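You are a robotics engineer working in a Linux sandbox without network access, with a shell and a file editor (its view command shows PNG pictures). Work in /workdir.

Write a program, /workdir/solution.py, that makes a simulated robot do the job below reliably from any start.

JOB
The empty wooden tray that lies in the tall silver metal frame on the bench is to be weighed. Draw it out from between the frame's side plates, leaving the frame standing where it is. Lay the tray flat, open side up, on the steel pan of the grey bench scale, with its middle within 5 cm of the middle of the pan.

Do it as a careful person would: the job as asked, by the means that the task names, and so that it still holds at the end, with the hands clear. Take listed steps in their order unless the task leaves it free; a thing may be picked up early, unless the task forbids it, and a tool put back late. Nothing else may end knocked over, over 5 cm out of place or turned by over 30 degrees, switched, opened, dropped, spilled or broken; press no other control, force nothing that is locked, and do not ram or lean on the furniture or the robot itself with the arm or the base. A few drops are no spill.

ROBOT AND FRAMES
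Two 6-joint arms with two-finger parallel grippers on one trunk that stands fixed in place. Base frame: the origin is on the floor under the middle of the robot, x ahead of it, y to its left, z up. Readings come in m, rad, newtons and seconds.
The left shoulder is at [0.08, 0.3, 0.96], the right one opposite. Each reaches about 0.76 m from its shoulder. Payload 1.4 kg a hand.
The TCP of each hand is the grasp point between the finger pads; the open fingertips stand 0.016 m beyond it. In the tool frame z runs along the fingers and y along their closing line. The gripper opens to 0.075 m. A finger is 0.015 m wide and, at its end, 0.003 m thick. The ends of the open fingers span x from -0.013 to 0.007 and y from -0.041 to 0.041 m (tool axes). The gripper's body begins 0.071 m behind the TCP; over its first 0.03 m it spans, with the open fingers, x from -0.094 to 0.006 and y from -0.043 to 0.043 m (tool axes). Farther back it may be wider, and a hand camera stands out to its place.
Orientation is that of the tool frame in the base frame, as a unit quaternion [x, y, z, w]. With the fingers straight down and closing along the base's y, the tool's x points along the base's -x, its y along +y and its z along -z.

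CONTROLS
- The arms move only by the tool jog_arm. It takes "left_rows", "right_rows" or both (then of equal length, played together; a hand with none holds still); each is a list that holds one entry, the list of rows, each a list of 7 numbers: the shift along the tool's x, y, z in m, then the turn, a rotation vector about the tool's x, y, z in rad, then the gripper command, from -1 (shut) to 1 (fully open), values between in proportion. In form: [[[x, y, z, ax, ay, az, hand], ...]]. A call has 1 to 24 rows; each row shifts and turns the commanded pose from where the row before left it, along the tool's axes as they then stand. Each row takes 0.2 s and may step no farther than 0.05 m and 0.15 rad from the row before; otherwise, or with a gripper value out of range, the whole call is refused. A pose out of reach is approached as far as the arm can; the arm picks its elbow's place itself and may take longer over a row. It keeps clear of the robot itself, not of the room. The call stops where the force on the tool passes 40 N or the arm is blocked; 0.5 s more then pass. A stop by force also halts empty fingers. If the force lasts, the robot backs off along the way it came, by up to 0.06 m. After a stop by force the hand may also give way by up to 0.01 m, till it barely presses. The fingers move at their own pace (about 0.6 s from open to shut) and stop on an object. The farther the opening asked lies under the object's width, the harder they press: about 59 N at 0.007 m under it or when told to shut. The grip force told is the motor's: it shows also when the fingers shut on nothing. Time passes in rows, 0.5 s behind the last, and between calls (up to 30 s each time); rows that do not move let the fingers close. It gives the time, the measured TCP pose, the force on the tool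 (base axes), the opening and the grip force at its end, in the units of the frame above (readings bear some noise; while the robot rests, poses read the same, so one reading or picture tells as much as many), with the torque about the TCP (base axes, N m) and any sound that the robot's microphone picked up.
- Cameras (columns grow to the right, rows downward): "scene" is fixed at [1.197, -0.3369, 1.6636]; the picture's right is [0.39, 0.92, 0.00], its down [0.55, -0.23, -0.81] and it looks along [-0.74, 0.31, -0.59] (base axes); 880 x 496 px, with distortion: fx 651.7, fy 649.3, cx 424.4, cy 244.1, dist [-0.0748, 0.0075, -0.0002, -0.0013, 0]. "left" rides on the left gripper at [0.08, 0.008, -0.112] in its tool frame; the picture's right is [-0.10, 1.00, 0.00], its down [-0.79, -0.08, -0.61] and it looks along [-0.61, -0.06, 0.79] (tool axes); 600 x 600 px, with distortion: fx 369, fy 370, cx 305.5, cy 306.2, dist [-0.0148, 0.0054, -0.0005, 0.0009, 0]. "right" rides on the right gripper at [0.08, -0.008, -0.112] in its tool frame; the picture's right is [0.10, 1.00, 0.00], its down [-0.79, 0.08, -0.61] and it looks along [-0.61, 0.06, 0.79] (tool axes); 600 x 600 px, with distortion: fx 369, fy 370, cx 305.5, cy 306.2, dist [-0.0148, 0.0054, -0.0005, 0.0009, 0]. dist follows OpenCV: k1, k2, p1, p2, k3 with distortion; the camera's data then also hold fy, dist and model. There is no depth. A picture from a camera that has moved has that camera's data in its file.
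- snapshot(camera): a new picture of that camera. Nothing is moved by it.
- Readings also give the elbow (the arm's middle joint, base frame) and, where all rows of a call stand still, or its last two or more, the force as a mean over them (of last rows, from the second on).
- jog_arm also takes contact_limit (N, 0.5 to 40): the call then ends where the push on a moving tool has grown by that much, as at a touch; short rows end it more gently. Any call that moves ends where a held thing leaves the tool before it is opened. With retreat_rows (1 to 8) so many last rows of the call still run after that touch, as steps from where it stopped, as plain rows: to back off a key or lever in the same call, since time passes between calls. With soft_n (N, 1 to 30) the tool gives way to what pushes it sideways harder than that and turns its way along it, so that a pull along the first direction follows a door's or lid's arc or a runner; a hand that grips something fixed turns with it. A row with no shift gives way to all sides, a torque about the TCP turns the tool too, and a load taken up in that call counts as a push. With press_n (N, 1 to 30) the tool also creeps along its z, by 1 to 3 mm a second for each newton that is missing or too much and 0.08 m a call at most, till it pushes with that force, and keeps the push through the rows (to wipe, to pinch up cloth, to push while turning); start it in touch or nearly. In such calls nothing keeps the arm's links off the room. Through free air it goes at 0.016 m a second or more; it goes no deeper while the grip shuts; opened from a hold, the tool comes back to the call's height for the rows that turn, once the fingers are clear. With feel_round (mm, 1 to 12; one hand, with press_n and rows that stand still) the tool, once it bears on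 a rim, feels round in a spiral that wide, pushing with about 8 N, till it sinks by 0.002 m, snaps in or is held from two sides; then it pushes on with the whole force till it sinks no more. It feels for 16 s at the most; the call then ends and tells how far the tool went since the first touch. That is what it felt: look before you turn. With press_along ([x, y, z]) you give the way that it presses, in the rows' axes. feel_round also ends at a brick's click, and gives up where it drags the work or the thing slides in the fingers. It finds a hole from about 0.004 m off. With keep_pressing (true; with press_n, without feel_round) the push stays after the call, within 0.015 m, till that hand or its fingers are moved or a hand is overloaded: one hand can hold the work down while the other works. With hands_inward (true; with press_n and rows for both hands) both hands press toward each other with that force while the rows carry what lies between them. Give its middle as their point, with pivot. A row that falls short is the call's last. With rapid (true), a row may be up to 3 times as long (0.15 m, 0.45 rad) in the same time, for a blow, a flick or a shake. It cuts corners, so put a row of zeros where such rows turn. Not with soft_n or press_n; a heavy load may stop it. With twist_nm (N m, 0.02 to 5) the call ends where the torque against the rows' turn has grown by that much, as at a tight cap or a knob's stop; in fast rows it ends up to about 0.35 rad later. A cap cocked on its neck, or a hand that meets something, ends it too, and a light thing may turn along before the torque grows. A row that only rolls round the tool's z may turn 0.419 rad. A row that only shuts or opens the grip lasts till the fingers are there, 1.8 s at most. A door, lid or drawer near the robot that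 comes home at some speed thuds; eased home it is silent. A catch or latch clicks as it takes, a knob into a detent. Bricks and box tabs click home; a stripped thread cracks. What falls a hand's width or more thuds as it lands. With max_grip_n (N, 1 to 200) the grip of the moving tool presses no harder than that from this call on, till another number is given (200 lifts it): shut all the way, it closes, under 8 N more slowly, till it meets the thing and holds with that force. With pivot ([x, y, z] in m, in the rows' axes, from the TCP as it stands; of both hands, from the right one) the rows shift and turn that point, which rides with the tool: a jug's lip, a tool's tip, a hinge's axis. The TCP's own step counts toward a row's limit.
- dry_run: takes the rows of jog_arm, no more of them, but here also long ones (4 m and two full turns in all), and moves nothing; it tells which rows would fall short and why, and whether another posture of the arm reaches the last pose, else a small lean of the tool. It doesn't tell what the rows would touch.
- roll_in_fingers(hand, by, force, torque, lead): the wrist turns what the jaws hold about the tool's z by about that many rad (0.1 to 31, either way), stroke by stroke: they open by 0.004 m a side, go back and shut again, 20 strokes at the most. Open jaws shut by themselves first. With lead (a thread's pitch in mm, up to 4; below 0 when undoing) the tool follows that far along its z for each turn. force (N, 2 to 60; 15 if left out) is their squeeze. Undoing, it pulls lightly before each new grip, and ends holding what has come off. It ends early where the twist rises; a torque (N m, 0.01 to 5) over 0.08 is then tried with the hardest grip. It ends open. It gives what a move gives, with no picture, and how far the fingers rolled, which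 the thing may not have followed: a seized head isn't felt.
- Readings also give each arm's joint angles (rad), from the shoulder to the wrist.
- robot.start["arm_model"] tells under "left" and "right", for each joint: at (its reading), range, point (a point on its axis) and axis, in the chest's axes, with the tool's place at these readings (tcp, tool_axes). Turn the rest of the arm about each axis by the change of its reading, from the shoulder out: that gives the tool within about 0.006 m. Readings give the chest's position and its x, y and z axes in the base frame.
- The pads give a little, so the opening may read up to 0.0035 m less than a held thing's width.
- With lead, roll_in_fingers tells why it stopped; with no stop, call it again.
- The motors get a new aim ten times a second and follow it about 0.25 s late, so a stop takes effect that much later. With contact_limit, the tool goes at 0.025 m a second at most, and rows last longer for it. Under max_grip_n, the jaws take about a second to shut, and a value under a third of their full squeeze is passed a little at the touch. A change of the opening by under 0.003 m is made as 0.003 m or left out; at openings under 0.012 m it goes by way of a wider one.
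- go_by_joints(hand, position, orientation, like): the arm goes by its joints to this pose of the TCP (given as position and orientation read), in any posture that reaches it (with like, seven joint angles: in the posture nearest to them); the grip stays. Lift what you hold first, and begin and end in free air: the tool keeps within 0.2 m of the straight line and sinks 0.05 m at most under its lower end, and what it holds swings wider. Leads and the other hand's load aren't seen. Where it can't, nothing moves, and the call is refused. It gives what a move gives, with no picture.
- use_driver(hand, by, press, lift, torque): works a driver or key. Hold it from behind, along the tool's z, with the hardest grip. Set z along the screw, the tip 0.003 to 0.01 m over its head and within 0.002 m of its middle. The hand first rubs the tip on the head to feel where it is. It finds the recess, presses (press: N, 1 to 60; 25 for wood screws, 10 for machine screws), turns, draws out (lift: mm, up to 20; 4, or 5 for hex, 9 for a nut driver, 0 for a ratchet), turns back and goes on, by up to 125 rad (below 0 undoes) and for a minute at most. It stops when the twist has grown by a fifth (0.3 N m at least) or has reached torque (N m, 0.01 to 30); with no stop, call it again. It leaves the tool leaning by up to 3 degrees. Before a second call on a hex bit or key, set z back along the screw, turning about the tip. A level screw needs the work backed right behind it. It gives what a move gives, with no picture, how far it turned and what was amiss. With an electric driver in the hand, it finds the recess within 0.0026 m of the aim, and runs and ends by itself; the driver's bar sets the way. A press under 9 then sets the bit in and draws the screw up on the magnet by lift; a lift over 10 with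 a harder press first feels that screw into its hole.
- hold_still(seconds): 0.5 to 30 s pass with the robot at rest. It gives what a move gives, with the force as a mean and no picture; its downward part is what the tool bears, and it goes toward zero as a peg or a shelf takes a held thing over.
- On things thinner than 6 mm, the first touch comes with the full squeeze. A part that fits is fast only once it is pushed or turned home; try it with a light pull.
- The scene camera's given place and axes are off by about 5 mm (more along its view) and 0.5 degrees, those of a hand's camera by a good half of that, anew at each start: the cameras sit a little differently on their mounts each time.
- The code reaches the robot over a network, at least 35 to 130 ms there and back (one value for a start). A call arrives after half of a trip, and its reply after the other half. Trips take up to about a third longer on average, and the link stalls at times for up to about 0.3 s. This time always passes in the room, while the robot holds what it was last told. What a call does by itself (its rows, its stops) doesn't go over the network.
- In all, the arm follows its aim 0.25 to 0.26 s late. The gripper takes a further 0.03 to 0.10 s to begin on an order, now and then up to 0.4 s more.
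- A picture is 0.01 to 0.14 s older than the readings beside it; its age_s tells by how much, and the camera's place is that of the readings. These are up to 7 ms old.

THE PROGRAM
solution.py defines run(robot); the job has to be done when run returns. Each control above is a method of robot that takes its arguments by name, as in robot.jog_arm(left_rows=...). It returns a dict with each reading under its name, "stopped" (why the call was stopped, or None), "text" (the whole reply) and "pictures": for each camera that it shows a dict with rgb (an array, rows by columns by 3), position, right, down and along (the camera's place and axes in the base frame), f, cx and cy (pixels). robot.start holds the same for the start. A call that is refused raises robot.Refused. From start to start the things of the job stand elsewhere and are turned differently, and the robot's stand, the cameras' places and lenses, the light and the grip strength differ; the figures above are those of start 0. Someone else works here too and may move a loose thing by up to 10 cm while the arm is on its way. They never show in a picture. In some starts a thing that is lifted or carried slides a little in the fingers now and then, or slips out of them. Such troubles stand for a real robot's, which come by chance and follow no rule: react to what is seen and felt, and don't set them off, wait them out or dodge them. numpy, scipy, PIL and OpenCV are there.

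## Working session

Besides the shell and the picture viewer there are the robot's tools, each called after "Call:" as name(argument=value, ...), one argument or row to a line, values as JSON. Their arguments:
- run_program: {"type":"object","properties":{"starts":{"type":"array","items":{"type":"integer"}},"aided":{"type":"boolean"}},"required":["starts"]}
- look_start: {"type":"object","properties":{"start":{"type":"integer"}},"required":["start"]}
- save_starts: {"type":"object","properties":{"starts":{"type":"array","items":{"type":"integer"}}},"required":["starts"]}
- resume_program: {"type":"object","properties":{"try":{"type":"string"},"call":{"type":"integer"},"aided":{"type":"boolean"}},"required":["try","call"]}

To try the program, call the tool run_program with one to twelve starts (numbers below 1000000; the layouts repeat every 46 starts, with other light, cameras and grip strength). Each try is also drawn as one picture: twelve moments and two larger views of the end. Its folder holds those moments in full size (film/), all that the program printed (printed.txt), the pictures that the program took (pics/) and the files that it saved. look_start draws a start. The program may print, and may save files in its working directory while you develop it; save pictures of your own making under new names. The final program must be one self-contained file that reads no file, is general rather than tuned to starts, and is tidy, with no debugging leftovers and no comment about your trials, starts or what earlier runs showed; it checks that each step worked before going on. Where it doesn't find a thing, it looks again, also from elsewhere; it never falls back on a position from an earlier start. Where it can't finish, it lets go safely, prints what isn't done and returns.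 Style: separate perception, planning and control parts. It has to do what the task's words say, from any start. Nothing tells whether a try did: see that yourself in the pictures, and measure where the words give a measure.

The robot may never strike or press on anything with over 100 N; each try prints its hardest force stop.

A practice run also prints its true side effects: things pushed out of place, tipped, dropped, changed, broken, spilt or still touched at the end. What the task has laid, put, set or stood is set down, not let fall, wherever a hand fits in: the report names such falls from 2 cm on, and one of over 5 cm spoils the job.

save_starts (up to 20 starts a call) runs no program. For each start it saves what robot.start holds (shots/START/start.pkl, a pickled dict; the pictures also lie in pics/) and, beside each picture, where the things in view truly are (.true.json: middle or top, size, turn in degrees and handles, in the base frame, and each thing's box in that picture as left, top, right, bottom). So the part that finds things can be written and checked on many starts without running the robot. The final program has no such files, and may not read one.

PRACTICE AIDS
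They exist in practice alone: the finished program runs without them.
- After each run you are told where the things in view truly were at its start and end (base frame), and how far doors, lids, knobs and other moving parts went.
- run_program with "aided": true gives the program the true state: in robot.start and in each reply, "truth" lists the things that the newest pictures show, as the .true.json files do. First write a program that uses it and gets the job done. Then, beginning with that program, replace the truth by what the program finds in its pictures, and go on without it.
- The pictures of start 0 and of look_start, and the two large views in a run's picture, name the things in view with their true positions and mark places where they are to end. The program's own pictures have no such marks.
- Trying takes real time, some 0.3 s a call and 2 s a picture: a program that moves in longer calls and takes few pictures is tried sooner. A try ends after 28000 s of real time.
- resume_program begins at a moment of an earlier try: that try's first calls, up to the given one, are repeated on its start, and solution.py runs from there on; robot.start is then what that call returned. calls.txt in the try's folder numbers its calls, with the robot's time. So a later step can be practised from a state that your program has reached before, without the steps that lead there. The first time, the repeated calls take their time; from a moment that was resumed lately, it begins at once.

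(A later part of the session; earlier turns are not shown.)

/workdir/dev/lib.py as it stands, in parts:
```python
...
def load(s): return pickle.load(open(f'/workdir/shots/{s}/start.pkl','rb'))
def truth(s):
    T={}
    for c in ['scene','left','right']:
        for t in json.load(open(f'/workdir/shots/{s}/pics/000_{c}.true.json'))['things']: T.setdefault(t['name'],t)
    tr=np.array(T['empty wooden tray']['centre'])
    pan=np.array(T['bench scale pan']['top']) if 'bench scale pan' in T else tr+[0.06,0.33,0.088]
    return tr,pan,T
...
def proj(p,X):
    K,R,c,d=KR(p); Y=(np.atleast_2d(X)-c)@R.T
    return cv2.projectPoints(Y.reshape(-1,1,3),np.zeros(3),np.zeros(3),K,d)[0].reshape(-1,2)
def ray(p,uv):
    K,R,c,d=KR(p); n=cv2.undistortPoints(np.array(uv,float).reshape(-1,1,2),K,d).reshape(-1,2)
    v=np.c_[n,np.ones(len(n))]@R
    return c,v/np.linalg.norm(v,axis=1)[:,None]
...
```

View /workdir/dev/a.jpg

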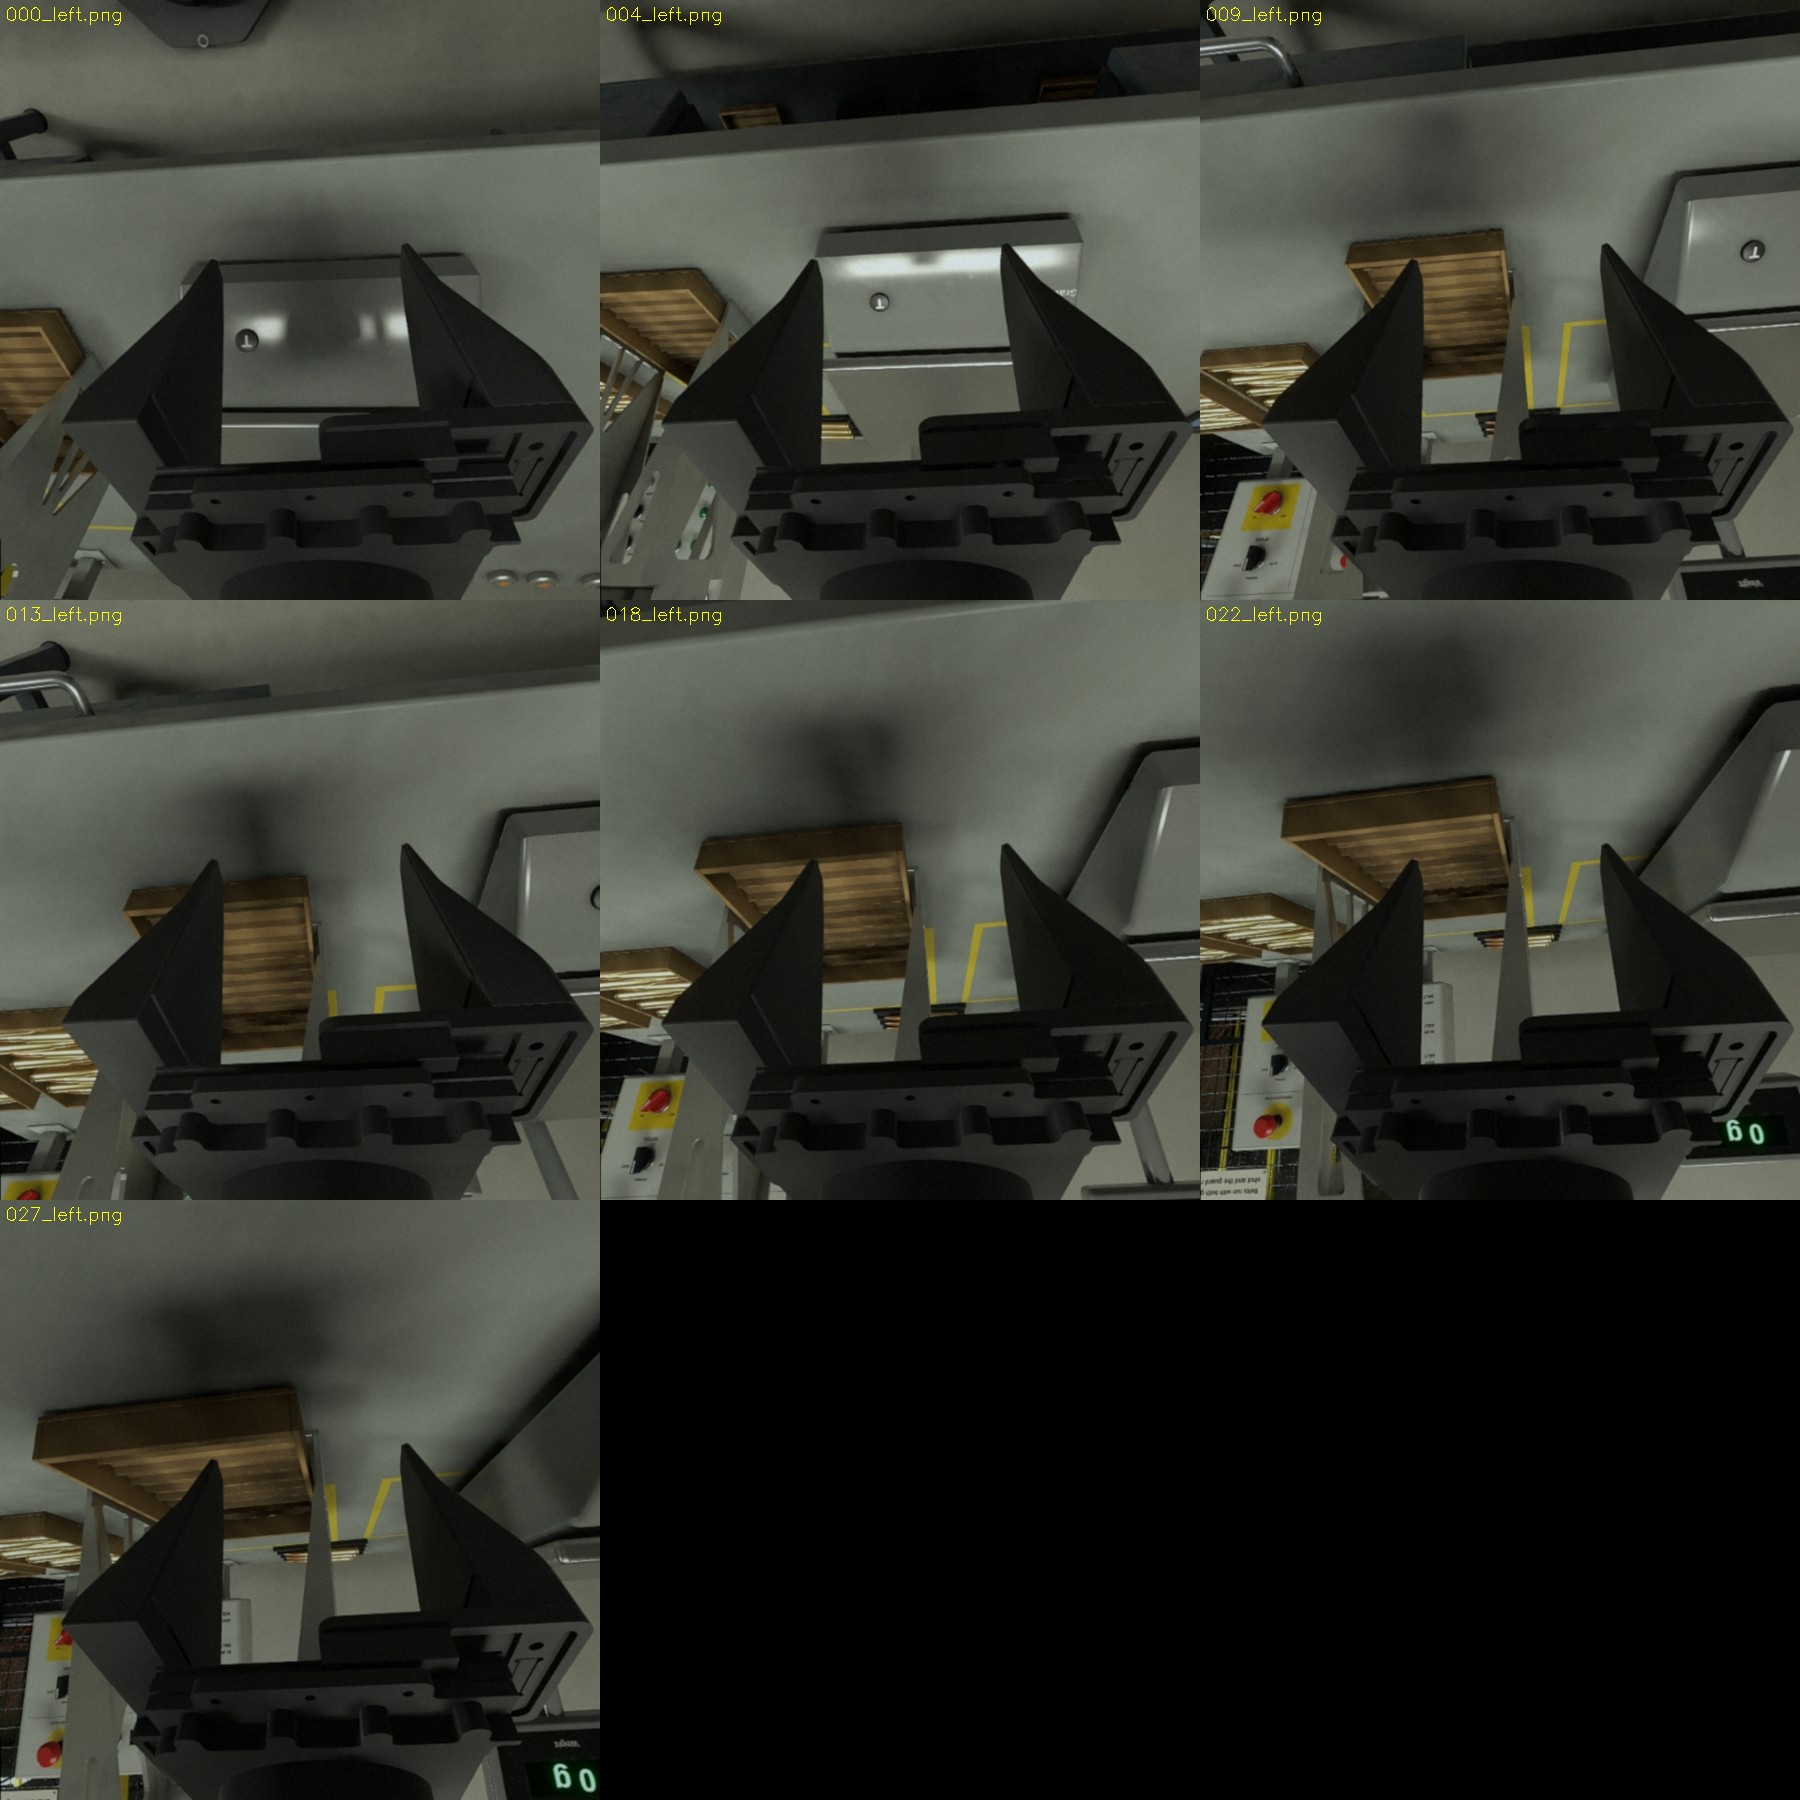

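```bash
cd /workdir; cat >> dev/lib.py <<'E'

def getpic(run,name):
    p=json.load(open(f'/workdir/runs/{run}/pics/{name}.json')); p['rgb']=cv2.imread(f'/workdir/runs/{run}/pics/{name}.png')[:,:,::-1].copy(); return p
def boxedges(c,h):
    C=np.array([[x,y,z] for x in(-1,1) for y in(-1,1) for z in(-1,1)])
    return [(c+C[i]*h,c+C[j]*h) for i in range(8) for j in range(i) if (C[i]!=C[j]).sum()==1]
def draw(im,p,edges,col,k=1,o=(0,0)):
    for a,b in edges:
        u=(proj(p,np.linspace(a,b,8))+0.5-o)*k-0.5
        cv2.polylines(im,[np.round(u*16).astype(np.int32)],False,col,1,cv2.LINE_AA,4)
E
cd dev; python3 - <<'E'
from lib import *
ims=[]
for n in('013','018','022','027'):
    p=getpic('004_start18',n+'_left')
    im=cv2.resize(p['rgb'][140:470,20:360,::-1],None,fx=2.6,fy=2.6,interpolation=cv2.INTER_CUBIC)
    im=np.clip(im*1.7,0,255).astype(np.uint8)
    draw(im,p,boxedges(np.array([.546,-.03,.8975]),np.array([.125,.073,.0135])),(0,255,0),2.6,(20,140))
    ims.append(im)
cv2.imwrite('a.jpg',np.vstack([np.hstack(ims[:2]),np.hstack(ims[2:])]),[1,92])
E
```

```text
(no output)
```

View /workdir/dev/a.jpg

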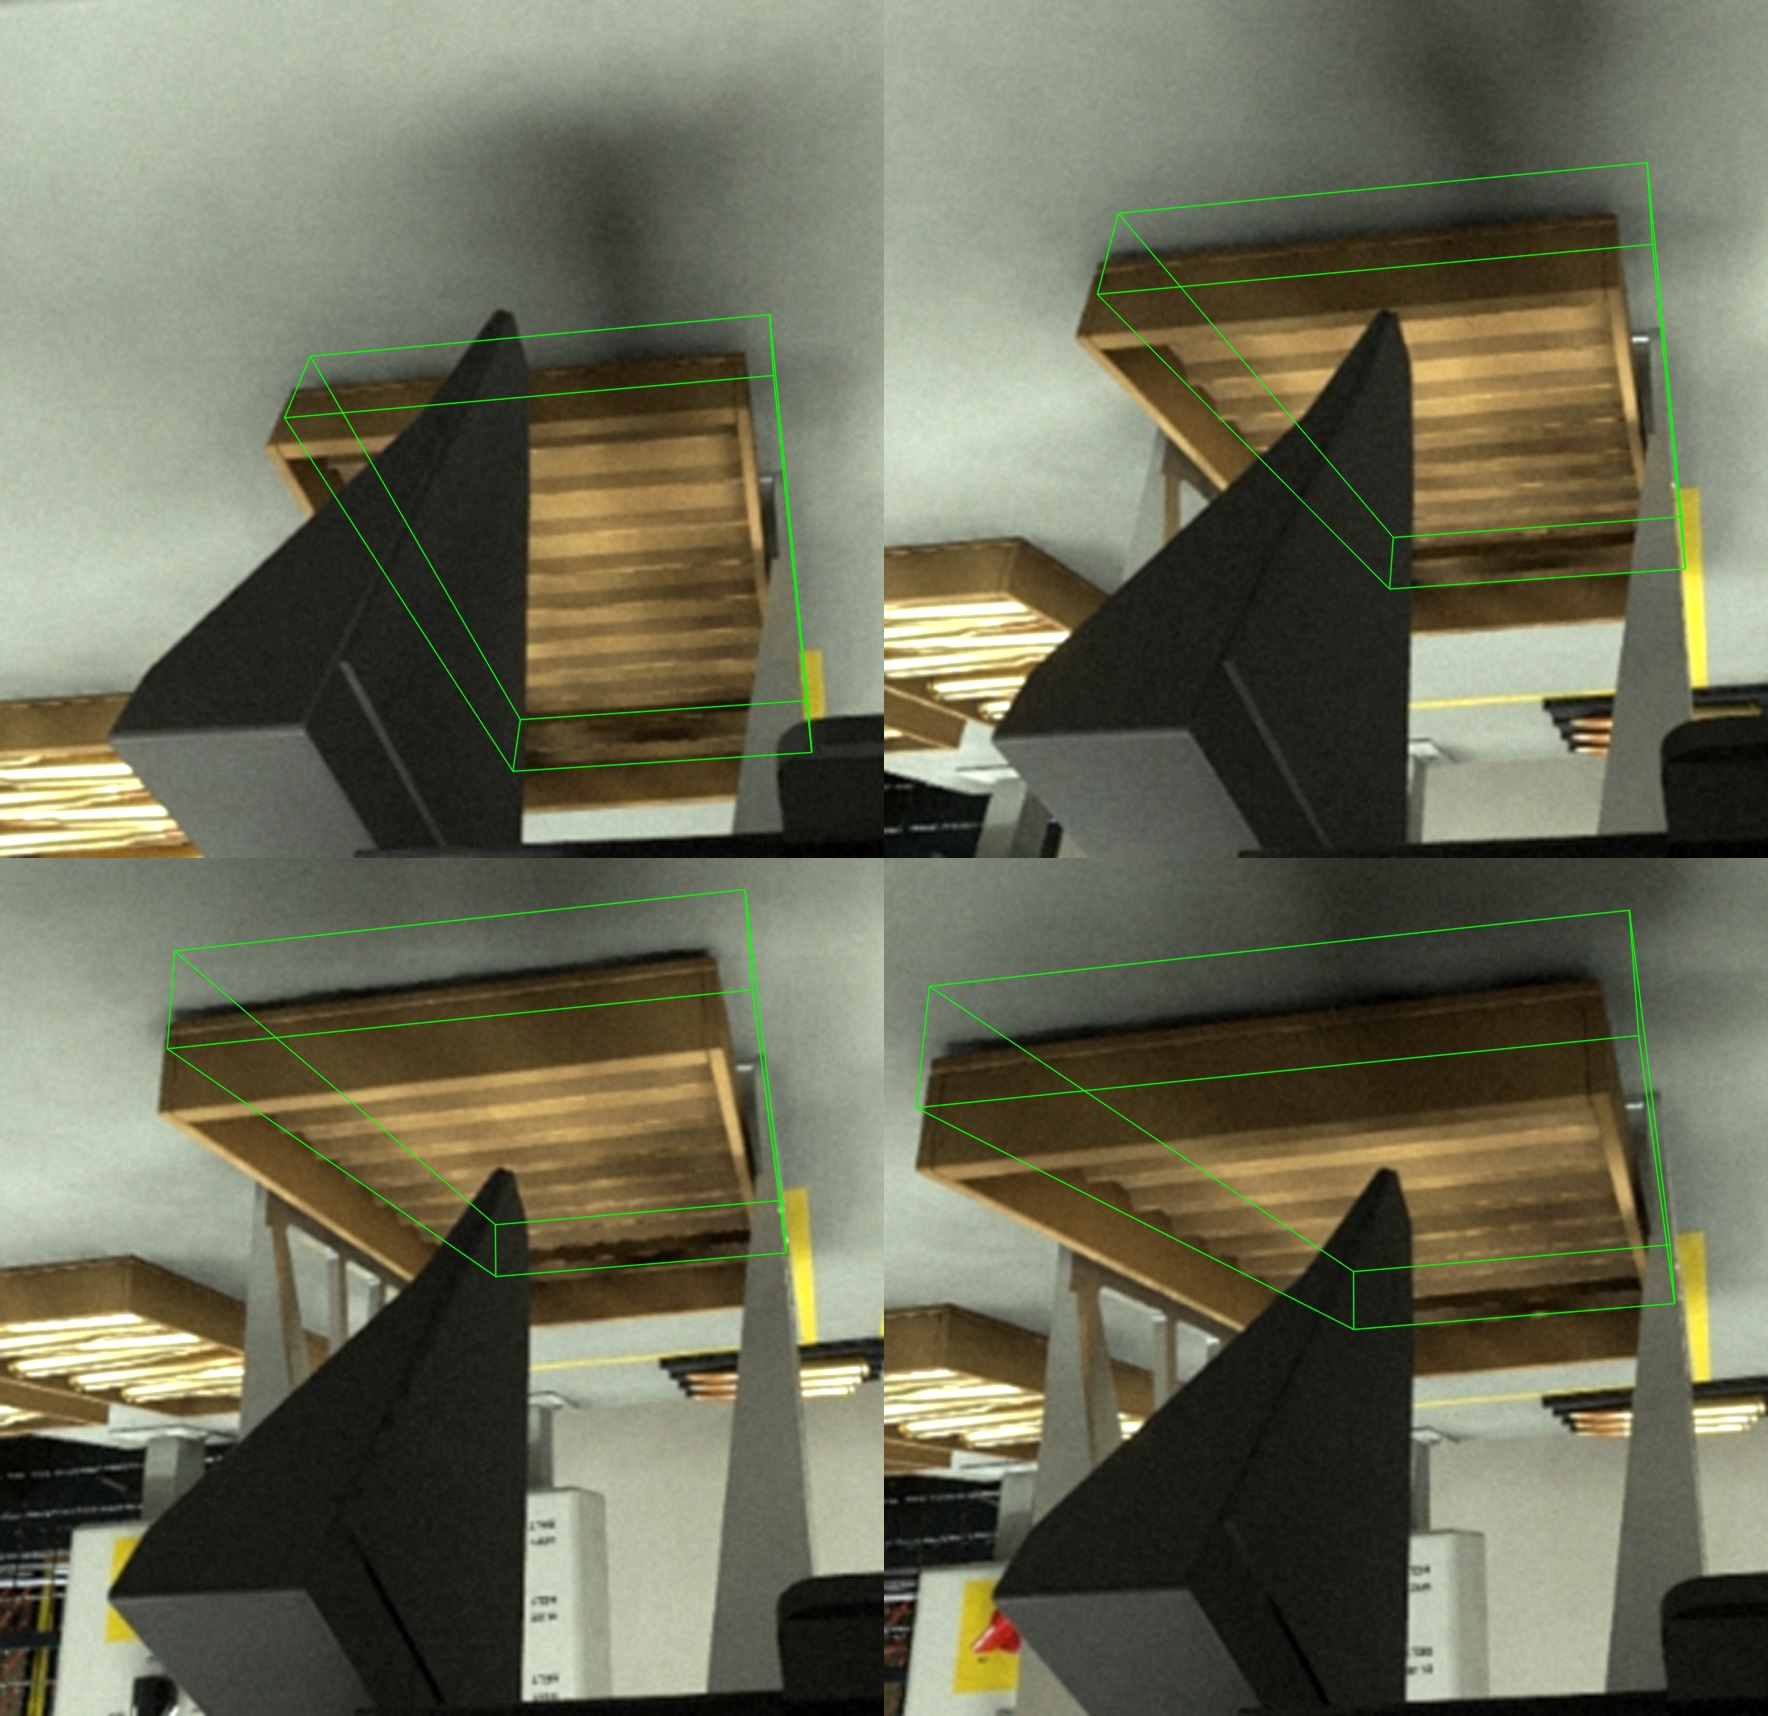

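```bash
cd /workdir/dev; cat >> lib.py <<'E'
def onplane(p,uv,ax,val):
    c,v=ray(p,uv); return c+v*((val-c[ax])/v[:,ax])[:,None]
E
python3 - <<'E'
from lib import *
np.set_printoptions(precision=4,suppress=True)
p=load(8)['pictures']['scene']; tr,pan,_=truth(8); o=np.r_[tr[:2],0.88]
U=lambda L:(np.array(L)+.5)/3-.5+[270,120]
print('block top',onplane(p,U([(135,115),(345,67),(418,120),(203,178)]),2,1.21)-o)
print('jaw tops',onplane(p,U([(38,130),(88,120),(172,192),(125,208),(367,50),(405,38),(510,108),(462,115)]),2,1.21)-o)
print('flange',onplane(p,U([(168,380),(280,345),(228,828),(225,885),(445,292),(545,262),(518,700),(528,720)]),0,tr[0]+.066)-o)
print('block face',onplane(p,U([(203,178),(213,302),(418,120),(420,243)]),0,tr[0]+.035)-o)
print('tray',onplane(p,U([(302,922),(587,792),(315,508),(67,598)]),2,.911)-o)
ims=[]
for s,(x0,y0) in ((8,(430,110)),(24,(300,20)),(33,(80,0)),(28,(90,150))):
    p=load(s)['pictures']['scene']; tr,pan,_=truth(s)
    im=cv2.resize(p['rgb'][y0:y0+340,x0:x0+440,::-1],None,fx=2,fy=2,interpolation=cv2.INTER_CUBIC)
    draw(im,p,boxedges(pan,np.array([.14,.113,0])),(0,255,0),2,(x0,y0))
    draw(im,p,boxedges(pan+[-.02,0,.075],np.array([.21,.125,0.18])),(255,0,255),2,(x0,y0))
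    ims.append(im)
cv2.imwrite('a.jpg',np.vstack([np.hstack(ims[:2]),np.hstack(ims[2:])]),[1,92])
E
```

```text
block top [[-0.0398 -0.0418  0.33  ]
 [-0.0354  0.05    0.33  ]
 [ 0.0241  0.049   0.33  ]
 [ 0.0237 -0.0428  0.33  ]]
jaw tops [[-0.0478 -0.0789  0.33  ]
 [-0.0456 -0.0591  0.33  ]
 [ 0.0276 -0.0571  0.33  ]
 [ 0.0297 -0.0764  0.33  ]
 [-0.0458  0.0665  0.33  ]
 [-0.0482  0.0865  0.33  ]
 [ 0.0342  0.0853  0.33  ]
 [ 0.0295  0.0659  0.33  ]]
flange [[ 0.066  -0.0814  0.2784]
 [ 0.066  -0.0365  0.2778]
 [ 0.066  -0.0766  0.0448]
 [ 0.066  -0.0809  0.0108]
 [ 0.066   0.0348  0.2776]
 [ 0.066   0.0816  0.2765]
 [ 0.066   0.0733  0.0436]
 [ 0.066   0.0793  0.0275]]
block face [[ 0.035  -0.0477  0.3363]
 [ 0.035  -0.0481  0.2843]
 [ 0.035   0.0425  0.336 ]
 [ 0.035   0.0426  0.2822]]
tray [[ 0.1175 -0.0692  0.031 ]
 [ 0.1213  0.0738  0.031 ]
 [-0.1284  0.0715  0.031 ]
 [-0.13   -0.0717  0.031 ]]
```

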